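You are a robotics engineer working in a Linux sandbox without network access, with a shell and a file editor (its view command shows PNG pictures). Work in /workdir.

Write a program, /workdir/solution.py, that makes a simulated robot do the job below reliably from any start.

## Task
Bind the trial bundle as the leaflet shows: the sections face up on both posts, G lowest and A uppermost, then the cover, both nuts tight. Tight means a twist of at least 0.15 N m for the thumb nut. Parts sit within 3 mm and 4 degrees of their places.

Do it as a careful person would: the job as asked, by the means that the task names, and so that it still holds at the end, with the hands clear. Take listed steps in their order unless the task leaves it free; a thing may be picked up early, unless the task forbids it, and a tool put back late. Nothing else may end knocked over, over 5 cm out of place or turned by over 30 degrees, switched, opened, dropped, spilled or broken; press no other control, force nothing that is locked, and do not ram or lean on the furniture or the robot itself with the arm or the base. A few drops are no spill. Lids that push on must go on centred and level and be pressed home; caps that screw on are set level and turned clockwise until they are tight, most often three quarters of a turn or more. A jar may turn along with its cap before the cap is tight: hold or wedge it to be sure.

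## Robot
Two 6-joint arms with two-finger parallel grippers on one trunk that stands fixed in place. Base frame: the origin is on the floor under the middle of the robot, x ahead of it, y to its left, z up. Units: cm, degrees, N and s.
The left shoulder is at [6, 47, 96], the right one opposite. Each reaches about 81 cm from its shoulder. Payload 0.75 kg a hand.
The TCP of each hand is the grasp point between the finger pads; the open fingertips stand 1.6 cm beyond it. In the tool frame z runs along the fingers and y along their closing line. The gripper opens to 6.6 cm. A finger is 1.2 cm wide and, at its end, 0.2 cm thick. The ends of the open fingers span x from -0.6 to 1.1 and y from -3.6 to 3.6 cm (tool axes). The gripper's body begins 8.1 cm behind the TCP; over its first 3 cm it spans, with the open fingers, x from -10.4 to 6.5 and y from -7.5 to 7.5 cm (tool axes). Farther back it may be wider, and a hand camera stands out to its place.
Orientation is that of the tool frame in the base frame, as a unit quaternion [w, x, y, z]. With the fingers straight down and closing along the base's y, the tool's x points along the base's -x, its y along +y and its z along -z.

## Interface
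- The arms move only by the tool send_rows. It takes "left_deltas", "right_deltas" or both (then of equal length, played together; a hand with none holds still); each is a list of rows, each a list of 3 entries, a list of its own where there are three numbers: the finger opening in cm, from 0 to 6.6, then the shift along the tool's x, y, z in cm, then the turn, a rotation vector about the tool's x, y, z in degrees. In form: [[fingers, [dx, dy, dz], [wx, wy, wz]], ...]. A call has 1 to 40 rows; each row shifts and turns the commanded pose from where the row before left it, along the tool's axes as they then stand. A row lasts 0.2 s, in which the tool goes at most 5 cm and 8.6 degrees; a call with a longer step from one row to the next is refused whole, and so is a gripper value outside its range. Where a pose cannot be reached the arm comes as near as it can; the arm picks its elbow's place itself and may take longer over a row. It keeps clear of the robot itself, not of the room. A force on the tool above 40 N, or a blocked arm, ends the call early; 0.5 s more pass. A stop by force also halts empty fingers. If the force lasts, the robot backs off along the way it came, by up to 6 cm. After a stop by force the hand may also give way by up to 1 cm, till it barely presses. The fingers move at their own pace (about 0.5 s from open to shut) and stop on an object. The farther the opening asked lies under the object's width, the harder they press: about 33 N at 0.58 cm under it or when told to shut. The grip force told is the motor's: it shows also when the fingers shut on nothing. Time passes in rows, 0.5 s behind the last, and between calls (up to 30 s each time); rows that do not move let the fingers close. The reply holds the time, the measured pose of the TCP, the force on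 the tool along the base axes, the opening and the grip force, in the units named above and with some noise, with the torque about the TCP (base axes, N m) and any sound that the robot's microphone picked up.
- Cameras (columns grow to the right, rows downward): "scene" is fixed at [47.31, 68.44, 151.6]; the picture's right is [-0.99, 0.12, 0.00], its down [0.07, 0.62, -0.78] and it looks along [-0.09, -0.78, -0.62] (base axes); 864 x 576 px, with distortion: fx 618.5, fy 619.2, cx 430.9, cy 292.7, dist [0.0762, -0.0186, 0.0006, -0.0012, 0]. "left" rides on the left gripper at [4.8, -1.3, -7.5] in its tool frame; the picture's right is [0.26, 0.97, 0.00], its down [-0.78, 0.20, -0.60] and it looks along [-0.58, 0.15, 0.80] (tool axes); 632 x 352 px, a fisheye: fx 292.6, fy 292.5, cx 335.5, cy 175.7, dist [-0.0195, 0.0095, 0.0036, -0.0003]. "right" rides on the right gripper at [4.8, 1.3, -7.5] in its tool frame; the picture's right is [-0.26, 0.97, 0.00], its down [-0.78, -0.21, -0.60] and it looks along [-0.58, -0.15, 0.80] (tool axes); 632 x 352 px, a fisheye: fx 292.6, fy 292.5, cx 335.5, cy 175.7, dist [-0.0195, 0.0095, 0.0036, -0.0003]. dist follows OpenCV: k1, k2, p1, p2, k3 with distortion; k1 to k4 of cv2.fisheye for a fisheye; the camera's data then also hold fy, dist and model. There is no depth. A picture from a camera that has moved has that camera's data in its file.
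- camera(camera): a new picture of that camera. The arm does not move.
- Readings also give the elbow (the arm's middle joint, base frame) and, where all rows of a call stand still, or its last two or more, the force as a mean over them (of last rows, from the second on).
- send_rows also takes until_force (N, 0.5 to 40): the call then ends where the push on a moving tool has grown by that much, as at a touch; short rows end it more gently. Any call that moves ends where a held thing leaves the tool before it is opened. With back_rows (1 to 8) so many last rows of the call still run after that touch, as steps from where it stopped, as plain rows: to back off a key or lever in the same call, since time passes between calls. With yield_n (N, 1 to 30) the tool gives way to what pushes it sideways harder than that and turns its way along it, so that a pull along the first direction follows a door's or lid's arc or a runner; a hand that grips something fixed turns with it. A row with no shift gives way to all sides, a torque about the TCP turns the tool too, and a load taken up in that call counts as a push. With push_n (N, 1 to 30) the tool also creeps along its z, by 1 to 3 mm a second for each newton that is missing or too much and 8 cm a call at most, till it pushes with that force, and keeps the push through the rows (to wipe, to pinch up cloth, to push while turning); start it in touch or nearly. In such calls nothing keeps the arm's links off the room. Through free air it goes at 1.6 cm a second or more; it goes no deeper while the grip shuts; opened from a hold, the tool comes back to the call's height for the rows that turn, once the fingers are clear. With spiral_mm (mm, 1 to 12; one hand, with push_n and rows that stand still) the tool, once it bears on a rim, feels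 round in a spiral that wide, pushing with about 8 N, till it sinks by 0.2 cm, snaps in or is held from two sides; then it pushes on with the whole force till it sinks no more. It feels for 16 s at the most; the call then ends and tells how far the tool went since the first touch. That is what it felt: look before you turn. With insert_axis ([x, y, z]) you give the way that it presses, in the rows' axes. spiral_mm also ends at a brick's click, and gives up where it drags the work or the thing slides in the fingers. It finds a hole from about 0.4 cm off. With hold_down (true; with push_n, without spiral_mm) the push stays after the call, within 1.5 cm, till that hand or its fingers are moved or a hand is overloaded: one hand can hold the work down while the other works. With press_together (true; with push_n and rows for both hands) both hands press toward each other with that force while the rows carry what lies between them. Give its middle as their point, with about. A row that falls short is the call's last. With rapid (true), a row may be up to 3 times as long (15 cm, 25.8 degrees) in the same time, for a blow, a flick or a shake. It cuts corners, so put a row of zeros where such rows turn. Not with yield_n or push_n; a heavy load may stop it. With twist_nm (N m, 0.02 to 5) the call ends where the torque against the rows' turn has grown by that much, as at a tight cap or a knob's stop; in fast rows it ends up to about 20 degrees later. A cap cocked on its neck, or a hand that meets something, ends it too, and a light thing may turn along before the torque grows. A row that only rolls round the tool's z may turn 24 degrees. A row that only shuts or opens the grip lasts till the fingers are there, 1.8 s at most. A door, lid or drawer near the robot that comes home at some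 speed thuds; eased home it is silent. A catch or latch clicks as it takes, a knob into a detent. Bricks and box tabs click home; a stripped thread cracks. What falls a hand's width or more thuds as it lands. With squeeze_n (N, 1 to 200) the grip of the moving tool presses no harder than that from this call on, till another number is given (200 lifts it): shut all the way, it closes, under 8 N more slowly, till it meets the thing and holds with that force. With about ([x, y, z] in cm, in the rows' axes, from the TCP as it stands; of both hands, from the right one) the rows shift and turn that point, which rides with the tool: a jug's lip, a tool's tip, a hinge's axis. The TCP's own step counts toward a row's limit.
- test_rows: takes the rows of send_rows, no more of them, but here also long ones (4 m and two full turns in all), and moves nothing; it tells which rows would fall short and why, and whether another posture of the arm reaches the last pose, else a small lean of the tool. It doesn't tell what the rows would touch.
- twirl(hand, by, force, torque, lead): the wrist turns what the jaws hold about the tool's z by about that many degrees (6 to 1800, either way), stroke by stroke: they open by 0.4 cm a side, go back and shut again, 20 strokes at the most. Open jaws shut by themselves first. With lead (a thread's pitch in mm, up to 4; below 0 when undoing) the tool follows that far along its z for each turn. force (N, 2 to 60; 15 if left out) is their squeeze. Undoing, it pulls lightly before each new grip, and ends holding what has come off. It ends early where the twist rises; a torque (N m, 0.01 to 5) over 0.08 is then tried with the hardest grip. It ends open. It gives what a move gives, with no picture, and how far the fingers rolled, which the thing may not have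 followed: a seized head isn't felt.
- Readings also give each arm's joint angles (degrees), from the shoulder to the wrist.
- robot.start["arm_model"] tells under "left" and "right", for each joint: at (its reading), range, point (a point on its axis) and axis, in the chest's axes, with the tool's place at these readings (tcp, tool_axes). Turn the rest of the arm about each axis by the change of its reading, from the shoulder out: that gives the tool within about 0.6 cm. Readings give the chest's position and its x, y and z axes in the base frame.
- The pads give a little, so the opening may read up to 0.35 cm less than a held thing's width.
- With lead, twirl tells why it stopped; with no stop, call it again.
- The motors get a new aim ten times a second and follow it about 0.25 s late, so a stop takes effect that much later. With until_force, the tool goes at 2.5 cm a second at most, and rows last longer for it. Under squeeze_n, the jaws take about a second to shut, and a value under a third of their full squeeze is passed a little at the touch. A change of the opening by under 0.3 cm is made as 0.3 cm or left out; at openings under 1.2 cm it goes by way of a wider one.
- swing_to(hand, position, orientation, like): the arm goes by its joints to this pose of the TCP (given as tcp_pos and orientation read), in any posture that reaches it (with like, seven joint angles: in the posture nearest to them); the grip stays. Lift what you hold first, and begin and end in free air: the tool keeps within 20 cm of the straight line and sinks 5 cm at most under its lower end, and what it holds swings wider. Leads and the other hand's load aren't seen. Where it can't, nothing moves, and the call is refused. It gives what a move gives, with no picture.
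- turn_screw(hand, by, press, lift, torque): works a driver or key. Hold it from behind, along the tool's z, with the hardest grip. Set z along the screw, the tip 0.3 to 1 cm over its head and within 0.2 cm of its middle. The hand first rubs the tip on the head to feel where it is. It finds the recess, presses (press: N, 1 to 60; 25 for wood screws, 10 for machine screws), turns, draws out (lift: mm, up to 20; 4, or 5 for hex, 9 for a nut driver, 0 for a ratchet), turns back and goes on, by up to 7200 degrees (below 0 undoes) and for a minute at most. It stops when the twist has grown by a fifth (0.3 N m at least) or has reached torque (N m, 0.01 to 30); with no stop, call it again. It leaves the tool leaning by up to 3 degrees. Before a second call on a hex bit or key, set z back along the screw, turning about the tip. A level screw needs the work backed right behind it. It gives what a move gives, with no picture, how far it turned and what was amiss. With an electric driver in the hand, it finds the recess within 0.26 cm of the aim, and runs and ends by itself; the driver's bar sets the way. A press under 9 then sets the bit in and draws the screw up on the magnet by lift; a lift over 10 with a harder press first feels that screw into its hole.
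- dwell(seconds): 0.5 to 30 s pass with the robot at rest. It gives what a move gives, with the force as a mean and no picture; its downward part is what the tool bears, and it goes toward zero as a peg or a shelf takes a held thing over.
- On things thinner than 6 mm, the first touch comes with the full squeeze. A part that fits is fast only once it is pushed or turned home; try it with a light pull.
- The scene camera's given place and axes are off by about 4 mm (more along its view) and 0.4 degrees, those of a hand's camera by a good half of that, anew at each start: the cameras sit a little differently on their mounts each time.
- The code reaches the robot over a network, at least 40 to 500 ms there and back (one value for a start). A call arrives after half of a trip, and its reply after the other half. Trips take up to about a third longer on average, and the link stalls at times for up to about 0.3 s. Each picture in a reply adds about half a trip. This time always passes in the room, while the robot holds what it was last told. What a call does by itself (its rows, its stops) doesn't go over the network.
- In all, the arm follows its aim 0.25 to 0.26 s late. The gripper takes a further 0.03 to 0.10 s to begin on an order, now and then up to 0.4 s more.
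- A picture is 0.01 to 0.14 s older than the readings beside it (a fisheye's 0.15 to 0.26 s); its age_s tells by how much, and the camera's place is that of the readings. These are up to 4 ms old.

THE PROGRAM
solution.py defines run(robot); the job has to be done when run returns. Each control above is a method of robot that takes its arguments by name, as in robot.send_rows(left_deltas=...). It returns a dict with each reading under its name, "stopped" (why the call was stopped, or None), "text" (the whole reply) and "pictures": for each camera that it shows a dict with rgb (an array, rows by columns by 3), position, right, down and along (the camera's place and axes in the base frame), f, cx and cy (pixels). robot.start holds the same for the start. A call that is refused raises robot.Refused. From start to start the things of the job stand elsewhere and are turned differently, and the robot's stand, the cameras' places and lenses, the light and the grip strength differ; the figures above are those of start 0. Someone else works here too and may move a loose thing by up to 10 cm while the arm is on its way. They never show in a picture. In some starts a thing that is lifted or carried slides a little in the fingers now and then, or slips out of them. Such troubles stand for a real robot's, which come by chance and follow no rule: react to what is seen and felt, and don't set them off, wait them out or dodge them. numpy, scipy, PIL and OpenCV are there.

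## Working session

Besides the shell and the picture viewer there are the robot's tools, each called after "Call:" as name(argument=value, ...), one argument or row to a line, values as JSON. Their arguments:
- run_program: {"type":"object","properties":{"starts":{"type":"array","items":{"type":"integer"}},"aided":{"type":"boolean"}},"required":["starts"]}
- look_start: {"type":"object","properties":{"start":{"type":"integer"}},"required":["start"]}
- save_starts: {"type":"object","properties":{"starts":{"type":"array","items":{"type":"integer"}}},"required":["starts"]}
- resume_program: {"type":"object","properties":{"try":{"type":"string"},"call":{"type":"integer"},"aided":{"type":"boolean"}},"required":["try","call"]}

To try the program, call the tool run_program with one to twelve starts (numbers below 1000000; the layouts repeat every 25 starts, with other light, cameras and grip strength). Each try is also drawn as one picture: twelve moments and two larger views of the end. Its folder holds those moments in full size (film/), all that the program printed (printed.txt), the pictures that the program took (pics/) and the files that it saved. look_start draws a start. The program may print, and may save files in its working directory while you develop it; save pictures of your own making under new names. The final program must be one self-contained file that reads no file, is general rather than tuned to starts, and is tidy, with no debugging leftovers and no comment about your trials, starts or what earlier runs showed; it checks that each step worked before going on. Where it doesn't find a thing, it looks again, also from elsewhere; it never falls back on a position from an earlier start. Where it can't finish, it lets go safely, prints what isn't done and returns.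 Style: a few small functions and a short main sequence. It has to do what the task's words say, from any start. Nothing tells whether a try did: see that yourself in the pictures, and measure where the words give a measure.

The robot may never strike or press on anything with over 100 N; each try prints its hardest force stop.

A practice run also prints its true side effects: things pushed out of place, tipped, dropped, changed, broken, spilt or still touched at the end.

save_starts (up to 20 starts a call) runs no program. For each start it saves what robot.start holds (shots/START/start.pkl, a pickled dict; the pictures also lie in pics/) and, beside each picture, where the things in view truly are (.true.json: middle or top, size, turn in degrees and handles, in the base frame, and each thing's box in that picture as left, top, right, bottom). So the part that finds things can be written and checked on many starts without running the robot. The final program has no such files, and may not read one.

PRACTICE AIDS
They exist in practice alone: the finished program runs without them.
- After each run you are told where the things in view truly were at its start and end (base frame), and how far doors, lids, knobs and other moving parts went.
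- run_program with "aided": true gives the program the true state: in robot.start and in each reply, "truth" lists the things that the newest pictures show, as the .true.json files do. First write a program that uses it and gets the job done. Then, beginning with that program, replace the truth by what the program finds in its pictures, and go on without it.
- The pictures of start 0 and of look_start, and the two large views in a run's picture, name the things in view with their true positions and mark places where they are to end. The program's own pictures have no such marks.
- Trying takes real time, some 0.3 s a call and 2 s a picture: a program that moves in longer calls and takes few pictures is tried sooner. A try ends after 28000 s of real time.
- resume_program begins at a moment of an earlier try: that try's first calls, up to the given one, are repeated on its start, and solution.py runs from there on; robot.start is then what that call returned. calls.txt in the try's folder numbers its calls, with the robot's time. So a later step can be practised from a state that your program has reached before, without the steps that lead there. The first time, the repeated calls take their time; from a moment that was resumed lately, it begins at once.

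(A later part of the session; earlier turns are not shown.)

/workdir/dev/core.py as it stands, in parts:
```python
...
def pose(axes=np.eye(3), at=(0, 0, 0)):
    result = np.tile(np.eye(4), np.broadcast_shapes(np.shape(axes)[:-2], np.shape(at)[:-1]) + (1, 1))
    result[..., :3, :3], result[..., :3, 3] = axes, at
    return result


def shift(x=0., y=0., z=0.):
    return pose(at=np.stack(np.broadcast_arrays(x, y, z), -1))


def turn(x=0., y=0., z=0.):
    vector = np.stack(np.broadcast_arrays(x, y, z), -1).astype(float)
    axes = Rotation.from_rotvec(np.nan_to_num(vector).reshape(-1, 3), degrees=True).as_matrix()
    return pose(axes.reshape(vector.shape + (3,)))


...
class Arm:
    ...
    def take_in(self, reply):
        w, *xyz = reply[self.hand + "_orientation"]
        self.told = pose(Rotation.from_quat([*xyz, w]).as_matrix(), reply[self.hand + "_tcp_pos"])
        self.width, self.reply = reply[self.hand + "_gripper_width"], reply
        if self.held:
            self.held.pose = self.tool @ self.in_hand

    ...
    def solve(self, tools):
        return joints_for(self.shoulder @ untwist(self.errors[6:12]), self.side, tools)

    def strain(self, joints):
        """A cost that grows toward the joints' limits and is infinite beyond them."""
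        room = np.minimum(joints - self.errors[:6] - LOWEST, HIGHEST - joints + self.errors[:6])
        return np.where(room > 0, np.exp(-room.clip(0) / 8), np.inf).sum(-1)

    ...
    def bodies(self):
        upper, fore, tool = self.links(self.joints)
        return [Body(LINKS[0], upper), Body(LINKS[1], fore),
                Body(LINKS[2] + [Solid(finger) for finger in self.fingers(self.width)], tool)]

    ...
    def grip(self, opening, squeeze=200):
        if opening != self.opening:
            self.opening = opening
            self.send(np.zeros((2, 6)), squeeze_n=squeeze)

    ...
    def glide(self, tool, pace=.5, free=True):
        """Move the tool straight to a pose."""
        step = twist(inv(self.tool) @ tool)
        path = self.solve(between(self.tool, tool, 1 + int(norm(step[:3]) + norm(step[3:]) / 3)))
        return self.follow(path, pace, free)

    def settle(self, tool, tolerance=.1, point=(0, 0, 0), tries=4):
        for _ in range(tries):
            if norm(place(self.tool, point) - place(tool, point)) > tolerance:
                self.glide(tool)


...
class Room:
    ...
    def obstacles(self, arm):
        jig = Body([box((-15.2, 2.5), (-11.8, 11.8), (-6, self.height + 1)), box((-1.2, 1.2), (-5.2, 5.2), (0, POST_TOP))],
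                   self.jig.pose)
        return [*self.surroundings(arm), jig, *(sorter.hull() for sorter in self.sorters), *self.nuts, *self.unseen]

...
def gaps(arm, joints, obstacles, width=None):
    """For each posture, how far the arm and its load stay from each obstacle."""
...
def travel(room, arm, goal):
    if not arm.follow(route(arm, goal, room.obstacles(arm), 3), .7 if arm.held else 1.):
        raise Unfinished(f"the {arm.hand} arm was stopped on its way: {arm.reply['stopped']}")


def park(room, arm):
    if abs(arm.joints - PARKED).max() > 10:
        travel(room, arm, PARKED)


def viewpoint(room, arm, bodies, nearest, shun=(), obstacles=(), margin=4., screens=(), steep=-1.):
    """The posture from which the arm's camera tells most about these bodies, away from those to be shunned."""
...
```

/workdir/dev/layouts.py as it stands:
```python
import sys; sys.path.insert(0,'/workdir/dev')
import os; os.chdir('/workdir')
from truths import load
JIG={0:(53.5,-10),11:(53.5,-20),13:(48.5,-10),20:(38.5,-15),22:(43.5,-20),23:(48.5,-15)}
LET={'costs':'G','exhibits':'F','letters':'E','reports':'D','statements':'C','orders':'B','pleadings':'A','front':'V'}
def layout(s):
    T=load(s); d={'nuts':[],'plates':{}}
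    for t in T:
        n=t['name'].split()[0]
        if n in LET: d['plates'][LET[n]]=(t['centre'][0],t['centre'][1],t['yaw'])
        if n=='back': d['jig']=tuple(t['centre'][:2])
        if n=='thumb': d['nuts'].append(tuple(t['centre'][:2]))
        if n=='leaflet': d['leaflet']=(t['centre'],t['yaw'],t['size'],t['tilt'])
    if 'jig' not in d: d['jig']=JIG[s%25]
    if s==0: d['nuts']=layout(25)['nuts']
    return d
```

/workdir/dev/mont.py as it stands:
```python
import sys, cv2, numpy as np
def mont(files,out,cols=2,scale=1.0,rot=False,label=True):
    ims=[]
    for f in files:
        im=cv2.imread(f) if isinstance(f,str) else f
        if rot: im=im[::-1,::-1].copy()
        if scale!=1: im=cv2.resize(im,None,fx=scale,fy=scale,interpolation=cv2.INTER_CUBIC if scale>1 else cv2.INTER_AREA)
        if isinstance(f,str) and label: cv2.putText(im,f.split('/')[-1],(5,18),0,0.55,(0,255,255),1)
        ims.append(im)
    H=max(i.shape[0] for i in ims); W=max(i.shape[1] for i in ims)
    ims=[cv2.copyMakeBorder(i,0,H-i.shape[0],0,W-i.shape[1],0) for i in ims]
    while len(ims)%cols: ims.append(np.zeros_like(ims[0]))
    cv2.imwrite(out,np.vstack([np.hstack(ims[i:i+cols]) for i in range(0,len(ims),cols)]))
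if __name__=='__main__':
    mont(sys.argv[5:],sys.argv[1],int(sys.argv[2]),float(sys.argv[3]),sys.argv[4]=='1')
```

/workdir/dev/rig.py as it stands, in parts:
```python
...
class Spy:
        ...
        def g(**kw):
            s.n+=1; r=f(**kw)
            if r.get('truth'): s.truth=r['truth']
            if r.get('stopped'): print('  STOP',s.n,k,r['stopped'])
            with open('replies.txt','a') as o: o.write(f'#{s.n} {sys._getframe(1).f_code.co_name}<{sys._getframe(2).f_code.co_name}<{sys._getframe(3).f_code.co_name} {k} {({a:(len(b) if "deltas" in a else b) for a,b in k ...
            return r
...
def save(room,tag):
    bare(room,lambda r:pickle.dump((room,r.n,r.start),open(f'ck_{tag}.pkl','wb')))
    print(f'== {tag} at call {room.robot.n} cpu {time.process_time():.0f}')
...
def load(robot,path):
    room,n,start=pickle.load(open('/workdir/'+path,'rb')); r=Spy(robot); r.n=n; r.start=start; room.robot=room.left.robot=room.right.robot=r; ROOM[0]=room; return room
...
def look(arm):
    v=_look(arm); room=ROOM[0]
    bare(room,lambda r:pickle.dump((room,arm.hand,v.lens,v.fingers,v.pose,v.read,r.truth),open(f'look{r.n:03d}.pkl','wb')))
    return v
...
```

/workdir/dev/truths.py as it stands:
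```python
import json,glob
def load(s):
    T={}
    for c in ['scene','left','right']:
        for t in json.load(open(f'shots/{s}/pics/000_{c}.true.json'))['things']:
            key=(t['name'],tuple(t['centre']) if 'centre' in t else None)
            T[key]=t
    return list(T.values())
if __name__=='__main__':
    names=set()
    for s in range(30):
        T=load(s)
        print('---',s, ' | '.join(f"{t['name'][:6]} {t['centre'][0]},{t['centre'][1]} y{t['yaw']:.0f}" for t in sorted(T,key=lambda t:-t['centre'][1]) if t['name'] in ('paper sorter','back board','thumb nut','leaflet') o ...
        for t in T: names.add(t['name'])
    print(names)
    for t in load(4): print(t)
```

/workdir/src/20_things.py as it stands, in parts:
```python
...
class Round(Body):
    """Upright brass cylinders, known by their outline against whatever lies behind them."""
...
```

View /workdir/view/a.jpg

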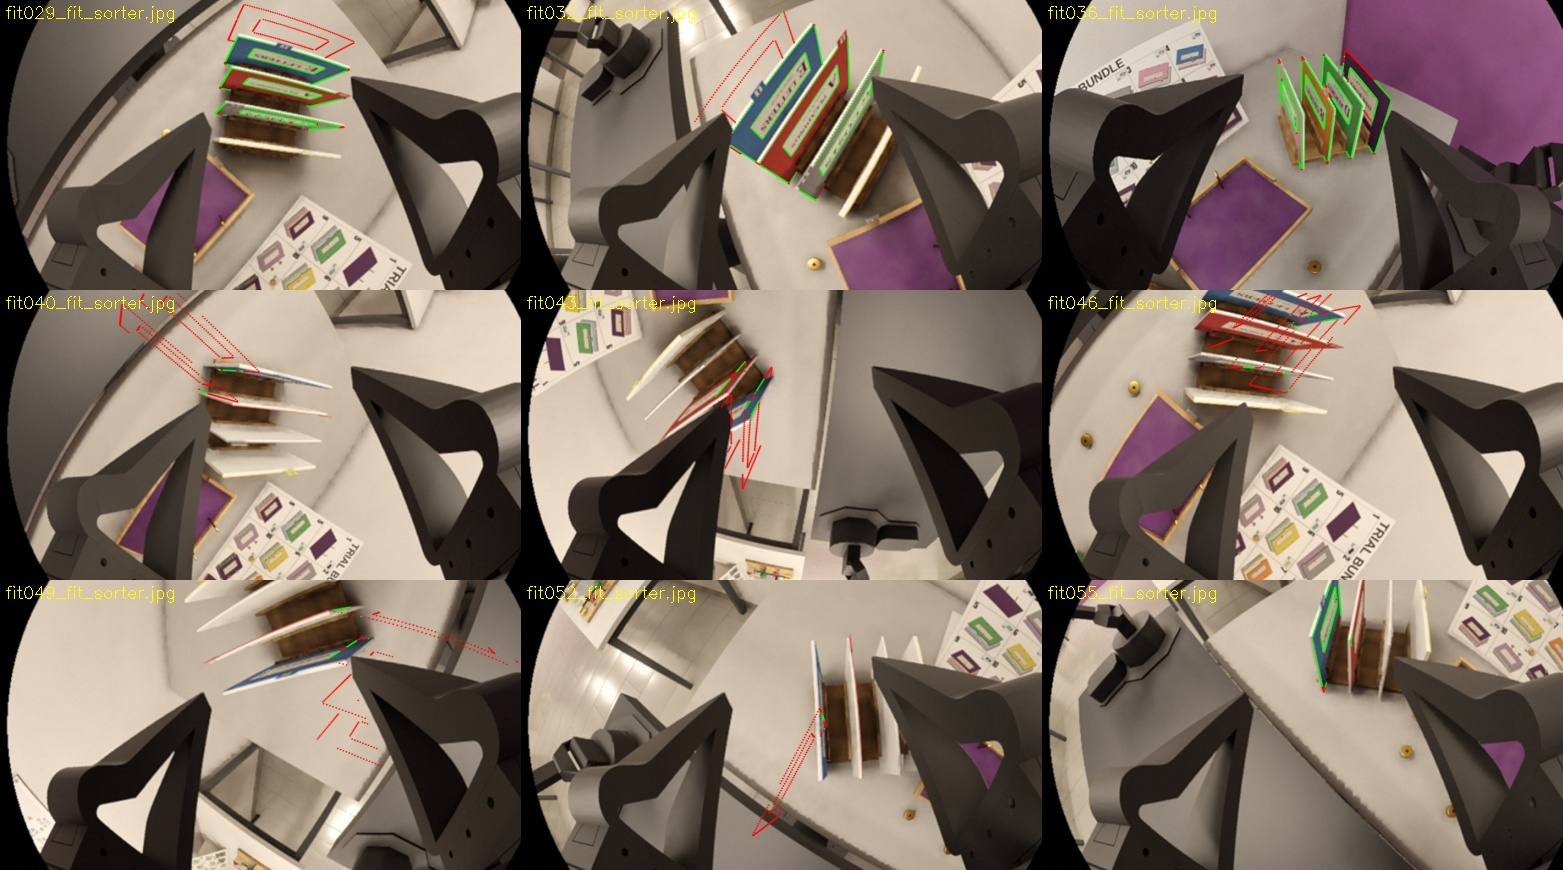

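Call:
resume_program(
  try="runs/014_start2",
  call=188,
  aided=true,
)

```text
start 2: the program ran to its end; ended at 728 s after 239 calls; force stops 0; side effects: none; picture: runs/015_start2/film.png
truly, at the start (base frame, cm): costs section middle [45.7, 8.5, 83.5], turned -164.0 degrees; exhibits section middle [41.9, -36.2, 83.5], turned -11.0 degrees; letters section middle [42.6, 19.1, 83.5], turned -164.0 degrees; reports section middle [39.7, -47.0, 83.5], turned -11.0 degrees; statements section middle [47.2, 3.2, 83.5], turned -164.0 degrees; orders section middle [40.8, -41.6, 83.5], turned -11.0 degrees; pleadings section middle [44.2, 13.8, 83.5], turned -164.0 degrees; front cover middle [38.6, -52.4, 83.1], turned -11.0 degrees; thumb nut middle [40.4, -6.1, 74.6], turned -70.0 degrees; thumb nut middle [40.5, -21.3, 74.6], turned -74.0 degrees; back board middle [53.5, -20.0, 82.7], turned -90.0 degrees; paper sorter middle [44.9, 11.2, 76.5], turned -74.0 degrees; paper sorter middle [40.3, -44.3, 76.5], turned -101.0 degrees
truly, at the end (base frame, cm): costs section middle [52.7, -20.1, 80.5], turned -90.0 degrees; exhibits section middle [52.7, -20.1, 81.0], turned -90.0 degrees; letters section middle [52.7, -20.0, 81.6], turned -90.0 degrees; reports section middle [52.7, -20.0, 82.2], turned -90.0 degrees; statements section middle [52.6, -20.0, 82.8], turned -90.0 degrees; orders section middle [52.7, -20.0, 83.4], turned -90.0 degrees; pleadings section middle [52.7, -20.0, 83.8], turned -90.0 degrees; front cover middle [53.4, -20.1, 84.2], turned -90.0 degrees; thumb nut middle [40.4, -6.1, 74.6], turned -70.0 degrees; thumb nut middle [40.5, -21.3, 74.6], turned -74.0 degrees; back board middle [53.4, -20.0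, 82.7], turned -90.0 degrees; paper sorter middle [44.6, 11.7, 76.5], turned -75.0 degrees; paper sorter middle [40.3, -44.3, 76.5], turned -101.0 degrees; leaflet middle [77.0, -27.4, 87.3], turned -100.0 degrees
-0.12  1.94] yaw -1 tilt 3
214 holes [ 0.   -0.    0.63 -0.01 -0.    0.64] true [0.09 0.   0.74] yaw 0 tilt 3
217 held section D [256 265] [-0.03  0.04  0.59 -0.28 -2.83  0.11]
217 holes [ 0.1   0.2  -0.05  0.03  0.2  -0.07] true [ 0.17  0.2  -0.  ] yaw 0 tilt 5
224 holes [-0.09 -0.    0.09 -0.09 -0.    0.1 ] true [0.06 0.   0.18] yaw 0 tilt 6
227 holes [-0.08  0.04 -1.39 -0.11  0.04 -1.37] true [ 0.02  0.   -1.38] yaw 0 tilt 9
236 lies [256 273] [-0.12  0.06  0.12 -0.11 -0.49  0.19] true [ 0.   0.  -3.5] yaw 0 tilt 0
== D at call 236 cpu 3
241 hover section C left [131 131 105 108] [ 0.07  0.18 -0.29 -0.17  0.21 -0.15]
252 held section C [248 253] [ 0.81 -1.12 -0.1   0.56  0.39 -5.83]
272 holes [-1.62  0.14  1.8  -1.62  0.14  1.7 ] true [-1.51  0.1   1.79] yaw 0 tilt 3
279 holes [ 0.05 -0.03  0.62  0.02 -0.03  0.56] true [0.09 0.   0.69] yaw 0 tilt 3
282 holes [-0.05  0.03 -1.19 -0.06  0.03 -1.19] true [ 0.03  0.1  -1.11] yaw 0 tilt 8
291 lies [262 278] [-0.11  0.04  0.09 -0.09 -0.19  0.03] true [ 0.    0.   -2.95] yaw 0 tilt 0
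== C at call 291 cpu 7
296 hover section B right [ 68 104 141 144] [ 0.   -0.    0.01  0.09  0.07  0.16]
311 holes [-1.27  0.1   2.24 -1.17  0.1   2.23] true [-1.21  0.08  2.34] yaw -1 tilt 3
318 holes [ 0.01 -0.12  0.57 -0.   -0.12  0.52] true [-0.01  0.    0.74] yaw 0 tilt 3
321 holes [ 0.01 -0.05 -1.24  0.   -0.05 -1.27] true [ 0.02  0.   -1.08] yaw 0 tilt 9
330 lies [250 276] [-0.02  0.01  0.03 -0.04 -0.18  0.1 ] true [ 0.   0.  -2.2] yaw 0 tilt 0
== B at call 330 cpu 10
335 hover section A left [172 188] [ 0.07 -0.05 -0.3   0.49 -0.07  0.28]
365 holes [-1.32  0.12  2.12 -1.35  0.12  2.12] true [-1.31  0.2   2.19] yaw 0 tilt 3
371 holes [ 0.03 -0.18  0.61  0.03 -0.18  0.62] true [-0.01  0.    0.79] yaw 0 tilt 3
376 holes [0.04 0.07 0.65 0.03 0.07 0.6 ] true [-0.01  0.2   0.79] yaw 0 tilt 3
379 holes [-0.02 -0.22 -1.62 -0.04 -0.22 -1.62] true [ 0.02 -0.1  -1.43] yaw 0 tilt 9
388 lies [262 280] [-0.06 -0.14 -0.01  0.04 -0.19 -0.07] true [ 0.    0.   -1.85] yaw 0 tilt 0
== A at call 388 cpu 15
393 hover cover right [122 154] [-0.16  0.06  0.09  0.11  0.03  0.33]
408 holes [-1.27 -0.3   2.03 -1.06 -0.31  2.08] true [-1.11 -0.32  2.18] yaw -2 tilt 3
415 holes [ 0.02 -0.08  0.62  0.   -0.08  0.64] true [-0.01  0.    0.78] yaw 0 tilt 3
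418 holes [ 0.06 -0.2  -1.22  0.07 -0.2  -1.16] true [ 0.02 -0.1  -0.97] yaw 0 tilt 9
427 lies [231 288] [ 0.02 -0.11  0.04  0.05  0.09 -0.03] true [ 0.  -0.1 -1.3] yaw 0 tilt 0
== r at call 427 cpu 17
```

```bash
cd /workdir
ls runs/015_start2/ck*; tail -3 runs/015_start2/calls.txt; cat src/60_survey.py; sed -n '/^def watch_posts/,$p' src/70_plates.py
```

```text
runs/015_start2/ck_A.pkl
runs/015_start2/ck_B.pkl
runs/015_start2/ck_C.pkl
runs/015_start2/ck_D.pkl
runs/015_start2/ck_r.pkl
425 727.1 s camera
426 728.2 s dwell
427 728.2 s camera
# ---------------------------------------------------------------- finding the things

def find_jig(room):
    """Find the jig in the fixed camera's picture; the arms' cameras are then calibrated on it."""
    view = View(room.robot.camera(camera="scene")["pictures"]["scene"])
    shown = [room.jig, *room.stack]
    room.put_jig(shift(50, 0, BOARD))
    motions = about(room.jig.pose, spread(22, .8), spread(40, .8), [0], [0], [0], spread(12, 4))
    room.put_jig(search(view, shown, motions, width=.6)[0] @ room.jig.pose)
    met = fit(view, shown, {body: within((1, 1, .001), (.001, .001, 3)) for body in shown}, room.screens())
    room.put_jig(room.jig.pose)
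    return matched(met, 60)


def register(room, view, limit, others=()):
    """Find a hand camera's true pose from the jig in its picture, up to so many degrees from where it is believed."""
    top = room.stack[-1]
    motions = about(view.pose, [0], [0], [-1, 0, 1], *[spread(limit, .7)] * 2, spread(.8 * limit, 2))
    view.pose = inv(search(view, [room.jig, top], motions, others)[0]) @ view.pose
    free = {view: within(1.5, 3), top: within((.05, .05, .02), .2)}
    return matched(fit(view, [room.jig, top, room.posts], free, others, (12, 12, 8, 8, 6, 6, 4, 3, 2)), 80)


def calibrate(room, arm, views):
    """Learn the errors of an arm's readings from pictures of the jig, taken in unlike postures."""
    tried = []
    while len(arm.sightings) < views:
        if len(tried) > views + 3:
            raise Unfinished(f"the {arm.hand} camera doesn't find the jig")
        tried.append(viewpoint(room, arm, [room.jig], 26, tried, margin=3 if arm.sightings else 6))
        travel(room, arm, tried[-1])
        view = arm.look()
        if register(room, view, 4 if len(arm.sightings) > 1 else 10):
            arm.calibrate(view)


def spot_sorter(view, centre, plates):
    """The row of four of these plates, somewhere round a point, that matches the picture best."""
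    along, across, best = spread(18, 1.5), spread(24, .5), (0,)
    shifts = shift(*grid(along, across).T)
    toward = view.pose[:3, 3] - centre
    for yaw in np.degrees(np.arctan2(-toward[0], toward[1])) + spread(75, 5):
        frame, scores = shift(*centre) @ turn(z=yaw), []
        neighbour = Body([box((-20, 20), (.1, .2), (0, 11))], frame)
        for plate in plates:
            plate.pose = frame @ shift(0, plate.thickness / 2, 1.4 + plate.back) @ UPRIGHT
            scores.append(contrast(view, plate, frame @ shifts @ inv(frame) @ plate.pose, [plate, neighbour], .8, 24))
        scores = np.reshape(scores, (len(plates), len(along), len(across)))
        rows = np.stack([scores[..., 11 * slot:len(across) - 33 + 11 * slot] for slot in range(4)])
        total = rows.max(1).clip(0).sum(0)
        i, j = np.unravel_index(total.argmax(), total.shape)
        if total[i, j] > best[0]:
            best = total[i, j], frame @ shift(along[i], across[j] + 8.25), rows[..., i, j]
    return Sorter(best[1], [plates[k] for k in linear_sum_assignment(-best[2])[1]]) if best[0] else None


def fit_sorter(view, sorter, limit):
    """Bring a sorter and its plates to where the picture shows them, up to so many cm from where they were."""
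    plates, believed = list(sorter.slots), view.pose
    for reach, step in [(limit, .15 + limit / 14), (.9, .3)] if limit > 1 else []:
        motions = about(sorter.pose, spread(reach, 2 * step), spread(reach, step), [0], [0], [0], spread(3 * reach, 5 * step))
        sorter.move(search(view, plates, motions, [sorter], step + .1)[0])
    for plate in plates:
        view.adapt(plate, [sorter, *plates])
    doubt = within(.4, .7, place(inv(view.pose), sorter.pose[:3, 3] + 12 * Z))
    met = fit(view, plates, {view: doubt}, [sorter])
    if matched(met, 30):
        sorter.move(believed @ inv(view.pose))
    return met


def facing(room, sorter):
    """The arm whose camera can be brought in front of a sorter, with the other one out of its way."""
    arm = room.left if sorter.pose[1, 1] > 0 else room.right
    park(room, room.other(arm))
    arm.grip(6.6)
    return arm


def find_sorters(room):
    """Look on either side of the jig till every plate has been found in a sorter."""
    missing, tried = list(room.plates), []
    for x, y in (-6, 27), (-6, -27), (-12, 32), (-12, -32), (4, 30), (4, -30), (-6, 42), (-6, -42):
        centre = place(room.jig.pose, [x, y, TABLE - BOARD])
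        if not missing or any(norm(sorter.pose[:3, 3] - centre) < 25 for sorter in room.sorters):
            continue
        sorter, reach = Sorter(shift(*centre) @ turn(z=180 * (y > 0)), missing[:4]), 42
        arm = facing(room, sorter)
        for attempt in range(2):
            tried.append(viewpoint(room, arm, list(sorter.slots), reach, tried[-1:]))
            travel(room, arm, tried[-1])
            view = arm.look()
            sorter, reach = spot_sorter(view, sorter.pose[:3, 3], missing) or sorter, 34
            if all(matched(met, 25) for met in fit_sorter(view, sorter, 2)):
                room.sorters.append(sorter)
                missing = [plate for plate in missing if plate not in sorter.slots]
                break
    if missing:
        raise Unfinished("not found: " + ", ".join(plate.name for plate in missing))
    room.unseen = []


def survey(room):
    for arm in room.left, room.right:
        arm.resume()
        arm.glide(shift(z=max(0, 108 - arm.tool[2, 3])) @ arm.tool, 1)
    room.put_jig(shift(50, -15, BOARD))
    for arm in room.right, room.left:
        park(room, arm)
    if not any(find_jig(room) for _ in range(3)):
        raise Unfinished("the jig is not in sight")
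    calibrate(room, room.left, 3)
    park(room, room.left)
    calibrate(room, room.right, 3)
    find_sorters(room)


def watch_posts(room, plate):
    """Bring the left camera to where it sees the jig and a plate over the posts; give its picture, registered."""
    left, right, tried = room.left, room.right, []
    ghost = copy(plate)
    ghost.pose = on_posts(room, plate, 1)
    hand = [Body(solids, frame) for solids, frame in zip(LINKS, right.links(right.solve(ghost.pose @ inv(right.in_hand))))]
    waiting = [*right.bodies(), plate]
    left.grip(6.6)
    for _ in range(3):
        tried.append(viewpoint(room, left, [ghost, room.posts, room.stack[-1]], 16, tried, [ghost, *hand], 4, hand + waiting, .6))
        travel(room, left, tried[-1])
        view = left.look()
        if register(room, view, 3, waiting):
            left.calibrate(view)
            return view
    raise Unfinished("the left camera doesn't find the jig")


def look_again(arm, first):
    """A new picture from a camera that hasn't been moved since the first one was registered."""
    view = arm.look()
    view.pose = first.pose @ inv(arm.camera(first.read, arm.errors)) @ view.pose
    return view


def thread(room, plate):
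    """Guide the plate's holes onto the posts by sight, lower it and leave it there."""
    arm = room.right
    travel(room, arm, arm.solve(shift(-4, -6) @ on_posts(room, plate, 16) @ inv(arm.in_hand)))
    first = watch_posts(room, plate)

    def holes(limit):
        if not see_held(look_again(room.left, first), arm, arm.bodies(), limit):
            raise Unfinished(f"{plate.name} is not in the right hand")
        found = place(inv(room.jig.pose) @ plate.pose, POSTS - plate.thickness * Z) - POSTS - POST_TOP * Z
        print("holes", found.ravel())
        return found

    def tool_at(height, x=0., y=0.):
        return shift(x, y) @ on_posts(room, plate, height) @ inv(arm.in_hand)

    travel(room, arm, arm.solve(tool_at(2, -1.5)))
    holes(3)
    for attempt in range(6):
        for _ in range(3):
            arm.glide(tool_at(.6), .25)
            arm.settle(tool_at(.6), .07, arm.in_hand[:3, 3])
            if norm(holes(1)[:, :2], axis=1).max() < .14:
                break
        sweep = min(.1 * attempt, .3)
        path = [tool_at(.3 - i / 20, sweep * np.cos(i * np.pi / 4), sweep * np.sin(i * np.pi / 4)) for i in range(17)]
        arm.follow(arm.solve(np.array([*path, tool_at(-1.2)])), .06, False)
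        height = holes(1)[:, 2]
        if height.max() < -.55:
            break
        sight = first.pose[:3, 3] - place(room.jig.pose, POST_TOP * Z)
        first.pose = shift(*-sight * height.max().clip(-.2, .4) / sight[2]) @ first.pose
    else:
        raise Unfinished(f"{plate.name} doesn't go onto the posts")
    arm.held = None
    arm.grip(plate.thickness + LET_GO)
    for tool in way_out(room, plate, inv(arm.in_hand)[None])[:, 0]:
        arm.glide(tool, .4, False)
        look_again(room.left, first)
    plate.pose = rest = room.jig.pose @ shift(z=room.height + plate.thickness)
    met = fit(look_again(room.left, first), [plate], {plate: within((.3, .3, .5), 2)}, arm.bodies())
    print("lies", met[0], twist(inv(rest) @ plate.pose))
    room.stack.append(plate)


def lay(room, plate):
    if take_out(room, plate) is room.left:
        hand_over(room, plate)
    thread(room, plate)
```

View /workdir/runs/015_start2/film.png

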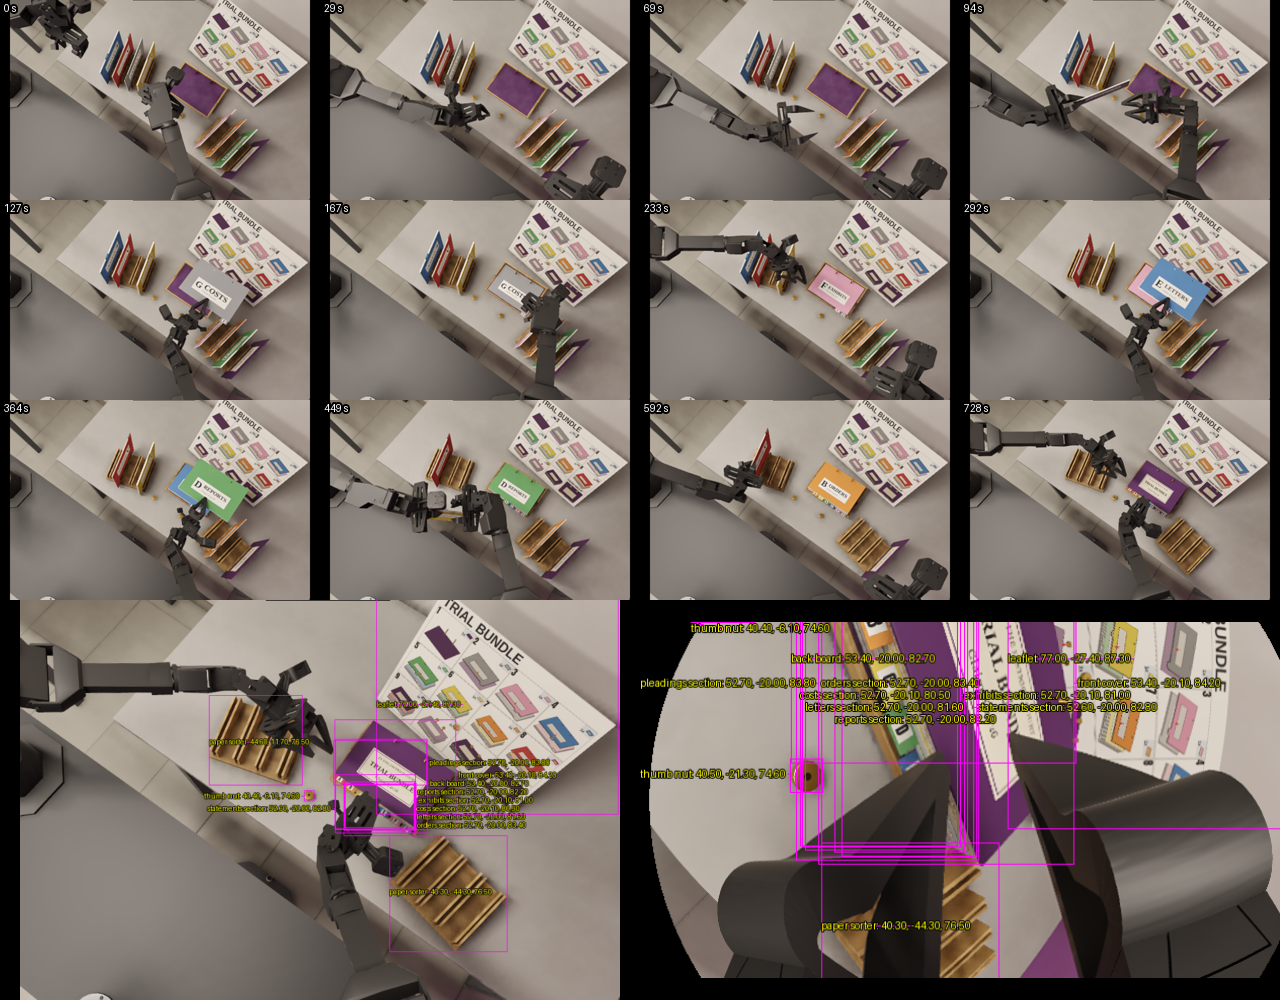

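```bash
cd /workdir; cat > solution.py <<'EOF'
import sys; sys.path.insert(0,'/workdir/dev')
from rig import *
def nuts(room): return [(t['centre'],t['yaw'],t['tilt']) for t in room.robot.truth if t['name'].startswith('thumb')]
def run(robot):
    room=load(robot,'runs/015_start2/ck_r.pkl'); arm=room.right
    try:
        print(room.jig.pose)
        T=room.jig.pose@inv(shift(59.65,-20,BOARD))
        park(room,room.left); arm.grip(6.6)
        nut=Round(np.zeros((1,3)),NUT_RADIUS,0,NUT_HEIGHT); nut.pose=T@shift(40.5,-21.3,TABLE)
        DOWN=turn(y=180)
        yaw=np.arange(0,360,10.); tools=nut.pose@turn(z=yaw)@shift(z=1.8)@DOWN@shift(-.15)
        q=arm.solve(tools); g=gaps(arm,q,[room.stand,*room.obstacles(arm)[2:]],4).min(-1); c=arm.strain(q)+(2-g).clip(0); i=c.argmin(); print(yaw[i],g[i],q[i]); tool=tools[i]
        travel(room,arm,arm.solve(shift(z=7)@tool)); arm.look(); arm.grip(4.)
        arm.glide(shift(z=2.5)@tool); arm.look(); arm.glide(tool,.3); arm.settle(tool); arm.look(); arm.grip(0,15); print('width',arm.width,arm.reply['right_grasp_force']); arm.look()
        arm.held,arm.in_hand=nut,inv(arm.tool)@nut.pose
        arm.glide(shift(z=6)@tool); arm.look(); print(nuts(room))
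        seat=room.jig.pose@shift(0,-4,POST_TOP)
        tools=seat@turn(z=yaw)@shift(z=2)@inv(arm.in_hand); q=arm.solve(tools); i=(arm.strain(q)+abs(q[:,5])/100).argmin(); print(q[i]); 
        travel(room,arm,q[i]); arm.look(); print(nuts(room))
        travel(room,room.left,viewpoint(room,room.left,[room.posts,nut,room.stack[-1]],16,screens=arm.bodies())); room.left.look(); print(nuts(room),nut.pose[:3,3]-seat[:3,3])
        save(room,'over')
    except Exception: traceback.print_exc(file=sys.stdout)
EOF
cat > dev/t8.py <<'EOF'
from layouts import layout
import numpy as np
for s in range(25):
    L=layout(s); print(s,L['jig'],[tuple(np.round(np.subtract(n,L['jig'])).astype(int).tolist()) for n in L['nuts']],end=' | ')
EOF
python3 dev/t8.py
```

```text
0 (53.5, -10) [(4, -15), (-15, -13)] | 1 (48.5, -25.0) [(-10, 9), (-11, -6)] | 2 (53.5, -20.0) [(-13, 14), (-13, -1)] | 3 (48.5, -15.0) [(-17, -6), (-4, 15)] | 4 (43.5, -20.0) [(-12, 8), (-14, -5)] | 5 (48.5, -25.0) [(-16, 12), (-11, -14)] | 6 (48.5, -25.0) [(-10, 1), (-11, -11)] | 7 (43.5, -25.0) [(-10, -14), (-3, -15)] | 8 (48.5, -15.0) [(-12, -3), (-17, 11)] | 9 (53.5, -20.0) [(4, 17), (-19, -3)] | 10 (43.5, -20.0) [(-13, 10), (7, -16)] | 11 (53.5, -20) [(-10, 5), (-10, 13)] | 12 (38.5, -15.0) [(-12, -12), (-20, 11)] | 13 (48.5, -10) [(-15, 2), (-12, -13)] | 14 (43.5, -20.0) [(-9, 4), (-15, -3)] | 15 (43.5, -15.0) [(-14, -3), (-10, 12)] | 16 (43.5, -20.0) [(-17, 0), (-14, 11)] | 17 (43.5, -20.0) [(-15, 2), (-12, -3)] | 18 (48.5, -15.0) [(-3, 16), (-17, 12)] | 19 (53.5, -20.0) [(-13, 15), (8, -16)] | 20 (38.5, -15) [(-15, 4), (-1, -16)] | 21 (43.5, -20.0) [(-12, 6), (8, -16)] | 22 (43.5, -20) [(-1, 16), (-12, 8)] | 23 (48.5, -15) [(-17, -10), (-12, 1)] | 24 (43.5, -20.0) [(-21, -14), (-20, -9)] | 
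```

Call:
resume_program(
  try="runs/015_start2",
  call=427,
  aided=true,
)

```text
start 2: the program ran to its end; ended at 770 s after 27 calls; force stops 0; side effects: tb nut1 is still touched; picture: runs/016_start2/film.png
truly, at the start (base frame, cm): costs section middle [45.7, 8.5, 83.5], turned -164.0 degrees; exhibits section middle [41.9, -36.2, 83.5], turned -11.0 degrees; letters section middle [42.6, 19.1, 83.5], turned -164.0 degrees; reports section middle [39.7, -47.0, 83.5], turned -11.0 degrees; statements section middle [47.2, 3.2, 83.5], turned -164.0 degrees; orders section middle [40.8, -41.6, 83.5], turned -11.0 degrees; pleadings section middle [44.2, 13.8, 83.5], turned -164.0 degrees; front cover middle [38.6, -52.4, 83.1], turned -11.0 degrees; thumb nut middle [40.4, -6.1, 74.6], turned -70.0 degrees; thumb nut middle [40.5, -21.3, 74.6], turned -74.0 degrees; back board middle [53.5, -20.0, 82.7], turned -90.0 degrees; paper sorter middle [44.9, 11.2, 76.5], turned -74.0 degrees; paper sorter middle [40.3, -44.3, 76.5], turned -101.0 degrees
truly, at the end (base frame, cm): costs section middle [52.7, -20.1, 80.5], turned -90.0 degrees; exhibits section middle [52.7, -20.1, 81.0], turned -90.0 degrees; letters section middle [52.7, -20.0, 81.6], turned -90.0 degrees; reports section middle [52.7, -20.0, 82.2], turned -90.0 degrees; statements section middle [52.6, -20.0, 82.8], turned -90.0 degrees; orders section middle [52.7, -20.0, 83.4], turned -90.0 degrees; pleadings section middle [52.7, -20.0, 83.8], turned -90.0 degrees; front cover middle [53.4, -20.1, 84.2], turned -90.0 degrees; thumb nut middle [40.4, -6.1, 74.6], turned -70.0 degrees; thumb nut middle [59.7, -24.4, 88.0], turned -64.0 degrees; back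 board middle [53.4, -20.0, 82.7], turned -90.0 degrees; leaflet middle [77.0, -27.4, 87.3], turned -100.0 degrees; paper sorter middle [44.6, 11.7, 76.5], turned -75.0 degrees; paper sorter middle [40.3, -44.3, 76.5], turned -101.0 degrees
[[  1.     0.01   0.    59.38]
 [ -0.01   1.    -0.   -19.26]
 [ -0.     0.     1.    80.2 ]
 [  0.     0.     0.     1.  ]]
10.0 -0.9000015 [ 36.4   34.63 101.11   0.05  44.26  26.79]
width 2.2 14.6
[([40.4, -6.1, 74.6], -70.0, 0), ([40.5, -21.1, 80.9], -73.0, 0)]
[22.77 56.3  30.81  0.11 92.68  2.94]
[([40.4, -6.1, 74.6], -70.0, 0), ([59.7, -24.4, 88.0], -64.0, 0)]
[([40.4, -6.1, 74.6], -70.0, 0), ([59.7, -24.4, 88.0], -64.0, 0)] [ 0.05 -0.25  1.89]
== over at call 454 cpu 3
```

```bash
cd /workdir; ls runs/016_start2/pics/*.png | tail -9
```

```text
runs/016_start2/pics/475_left.png
runs/016_start2/pics/482_right.png
runs/016_start2/pics/486_right.png
runs/016_start2/pics/491_right.png
runs/016_start2/pics/494_right.png
runs/016_start2/pics/497_right.png
runs/016_start2/pics/500_right.png
runs/016_start2/pics/503_left.png
```

```bash
cd /workdir; python3 dev/mont.py view/a.jpg 2 1.25 0 runs/016_start2/pics/{482,486,491,494,500}_right.png runs/016_start2/pics/503_left.png
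```

```text
(no output)
```

View /workdir/view/a.jpg

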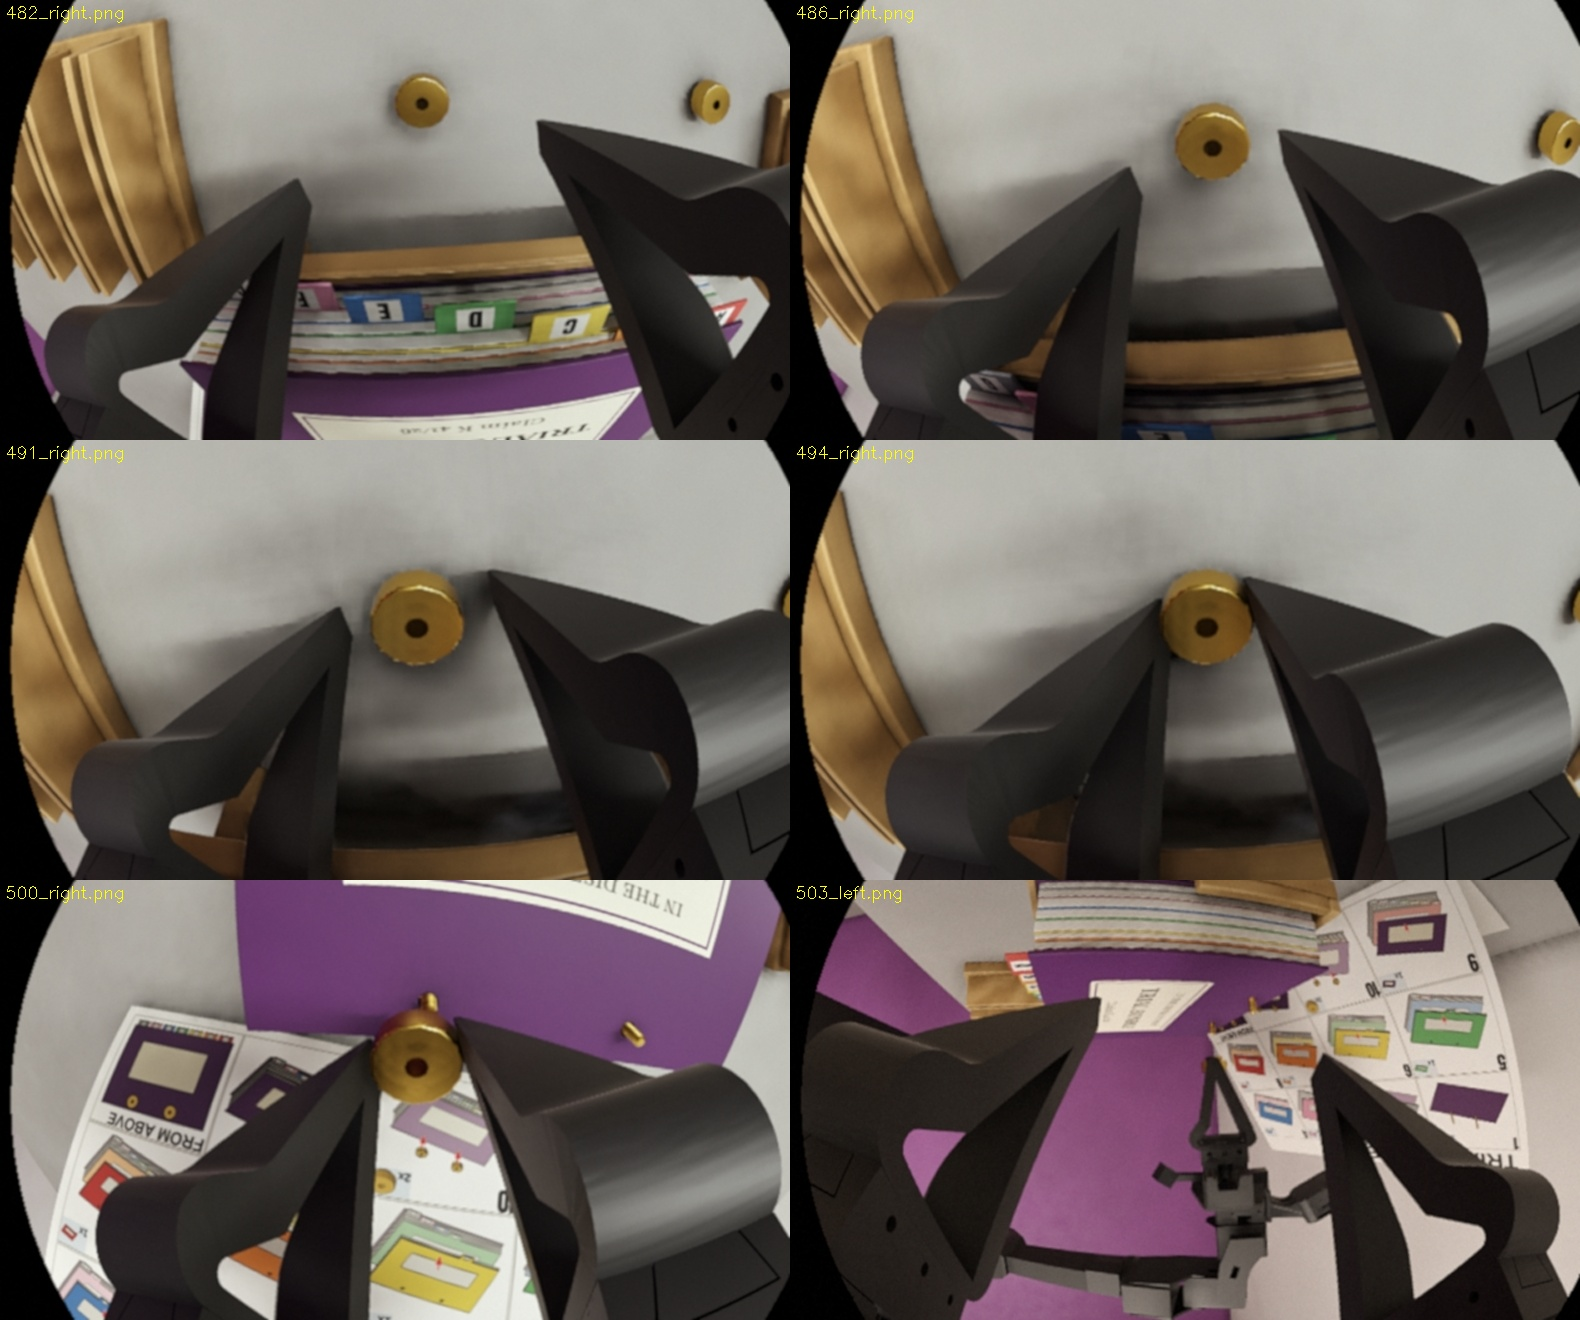

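```bash
cd /workdir; cat > solution.py <<'EOF'
import sys; sys.path.insert(0,'/workdir/dev')
from rig import *
def run(robot):
    room=load(robot,'runs/016_start2/ck_over.pkl'); arm=room.right; nut=arm.held
    def show(tag):
        arm.look(); r=arm.reply
        print(tag,[(t['centre'],t['yaw'],t['tilt'],t['foot_top_z']) for t in room.robot.truth if t['name'].startswith('thumb') and t['centre'][0]>50],nut.pose[:3,3]-seat[:3,3],'F',r['right_wrist_force'],'T',r['right_torque'][2],'w',arm.width)
    try:
        seat=room.jig.pose@shift(0,-4,POST_TOP)
        arm.in_hand=inv(arm.tool)@shift(0,-.15)@nut.pose
        ax=pose(nut.pose[:3,:3]); yaw=np.degrees(np.arctan2(ax[1,0],ax[0,0]))
        at=lambda h,a=0: shift(*seat[:3,3])@shift(z=h)@turn(z=yaw+a)@inv(arm.in_hand)
        arm.glide(at(.5,60),.3); arm.settle(at(.5,60),.05); show('hover')
        for h in 0,-.4,-.8:
            arm.glide(at(h,60),.08,False); show(f'h{h}')
        save(room,'seated')
        for a in 15,-30,-75,-120:
            arm.glide(at(-.8,a),.6,False); show(f'a{a}')
        arm.grip(3.2); show('open')
        for k in range(3):
            r=room.robot.twirl(hand='right',by=360,force=12,torque=.2,lead=1); arm.take_in(r); print([l for l in r['text'].split('\n') if not l.startswith(('left','right','chest'))]); show('twirl')
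    except Exception: traceback.print_exc(file=sys.stdout)
EOF
```

```text
(no output)
```

Call:
resume_program(
  try="runs/016_start2",
  call=454,
  aided=true,
)

```text
start 2: the program ran to its end; ended at 893 s after 40 calls; force stops 0; side effects: tb nut1 is still touched; picture: runs/017_start2/film.png
truly, at the start (base frame, cm): costs section middle [45.7, 8.5, 83.5], turned -164.0 degrees; exhibits section middle [41.9, -36.2, 83.5], turned -11.0 degrees; letters section middle [42.6, 19.1, 83.5], turned -164.0 degrees; reports section middle [39.7, -47.0, 83.5], turned -11.0 degrees; statements section middle [47.2, 3.2, 83.5], turned -164.0 degrees; orders section middle [40.8, -41.6, 83.5], turned -11.0 degrees; pleadings section middle [44.2, 13.8, 83.5], turned -164.0 degrees; front cover middle [38.6, -52.4, 83.1], turned -11.0 degrees; thumb nut middle [40.4, -6.1, 74.6], turned -70.0 degrees; thumb nut middle [40.5, -21.3, 74.6], turned -74.0 degrees; back board middle [53.5, -20.0, 82.7], turned -90.0 degrees; paper sorter middle [44.9, 11.2, 76.5], turned -74.0 degrees; paper sorter middle [40.3, -44.3, 76.5], turned -101.0 degrees
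truly, at the end (base frame, cm): costs section middle [52.7, -20.1, 80.5], turned -90.0 degrees; exhibits section middle [52.7, -20.1, 81.0], turned -90.0 degrees; letters section middle [52.7, -20.0, 81.6], turned -90.0 degrees; reports section middle [52.7, -20.0, 82.2], turned -90.0 degrees; statements section middle [52.7, -20.0, 82.8], turned -90.0 degrees; orders section middle [52.7, -20.0, 83.4], turned -90.0 degrees; pleadings section middle [52.7, -20.2, 83.8], turned -90.0 degrees; front cover middle [53.4, -20.0, 84.2], turned -91.0 degrees; thumb nut middle [40.4, -6.1, 74.6], turned -70.0 degrees; thumb nut middle [59.6, -24.1, 85.4], turned 158.0 degrees; back board middle [53.4, -20.1, 82.7], turned -90.0 degrees; leaflet middle [77.0, -27.4, 87.3], turned -100.0 degrees; paper sorter middle [44.6, 11.7, 76.5], turned -75.0 degrees; paper sorter middle [40.3, -44.3, 76.5], turned -101.0 degrees
hover [([59.4, -24.4, 86.1], -4.0, 1, [85.4, 86.8])] [-0.19 -0.36 -0.06] F [-3.2, -1.2, -2.4] T -0.03 w 2.2
h0 [([59.5, -24.3, 86.1], -4.0, 0, [85.4, 86.7])] [-0.06 -0.25 -0.08] F [18.1, 5.9, 1.9] T 0.0 w 2.2
h-0.4 [([59.6, -24.2, 86.0], 14.0, 12, [85.1, 87.0])] [-0.05 -0.12 -0.4 ] F [-6.9, -3.7, -0.3] T 0.0 w 2.08
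h-0.8 [([59.6, -24.2, 85.8], 14.0, 12, [84.8, 86.7])] [-0.06 -0.08 -0.65] F [-13.2, -4.6, 0.1] T 0.01 w 2.08
== seated at call 470 cpu 1
a15 [([59.6, -24.1, 85.4], -33.0, 0, [84.8, 86.1])] [ 0.02 -0.04 -0.97] F [6.2, 3.0, 3.0] T 0.06 w 2.08
a-30 [([59.7, -24.1, 85.7], -77.0, 1, [85.0, 86.3])] [ 0.01 -0.07 -0.69] F [5.6, 2.9, -3.3] T 0.07 w 2.08
a-75 [([59.7, -24.1, 85.4], -122.0, 0, [84.8, 86.1])] [-0.08 -0.05 -0.93] F [0.2, 0.5, -6.5] T -0.01 w 2.08
a-120 [([59.7, -24.1, 85.4], -167.0, 0, [84.8, 86.1])] [-0.06 -0.03 -0.95] F [3.8, 1.3, 0.2] T 0.05 w 2.08
open [([59.7, -24.1, 85.4], -167.0, 0, [84.8, 86.1])] [-0.08 -0.   -0.93] F [9.4, 4.3, 0.0] T -0.04 w 3.18
  STOP 486 twirl the arm has no room for the strokes
['clock: 840.4', 'fingers rolled: 33.0', 'strokes: 4', 'stopped: the arm has no room for the strokes']
twirl [([59.7, -24.1, 85.4], 163.0, 0, [84.7, 86.1])] [-0.2  -0.04 -1.34] F [-8.2, -1.1, -0.6] T 0.05 w 2.18
  STOP 489 twirl the arm has no room for the strokes
['clock: 863.9', 'fingers rolled: 3.0', 'strokes: 3', 'stopped: the arm has no room for the strokes']
twirl [([59.7, -24.1, 85.4], 163.0, 0, [84.7, 86.1])] [-0.19 -0.01 -1.32] F [-2.9, -0.8, 0.1] T -0.01 w 2.18
  STOP 492 twirl the arm has no room for the strokes
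['clock: 891.5', 'fingers rolled: 14.0', 'strokes: 3', 'stopped: the arm has no room for the strokes']
twirl [([59.6, -24.1, 85.4], 158.0, 0, [84.7, 86.0])] [-0.25  0.05 -1.29] F [-2.2, -1.1, 3.2] T -0.03 w 2.18
```

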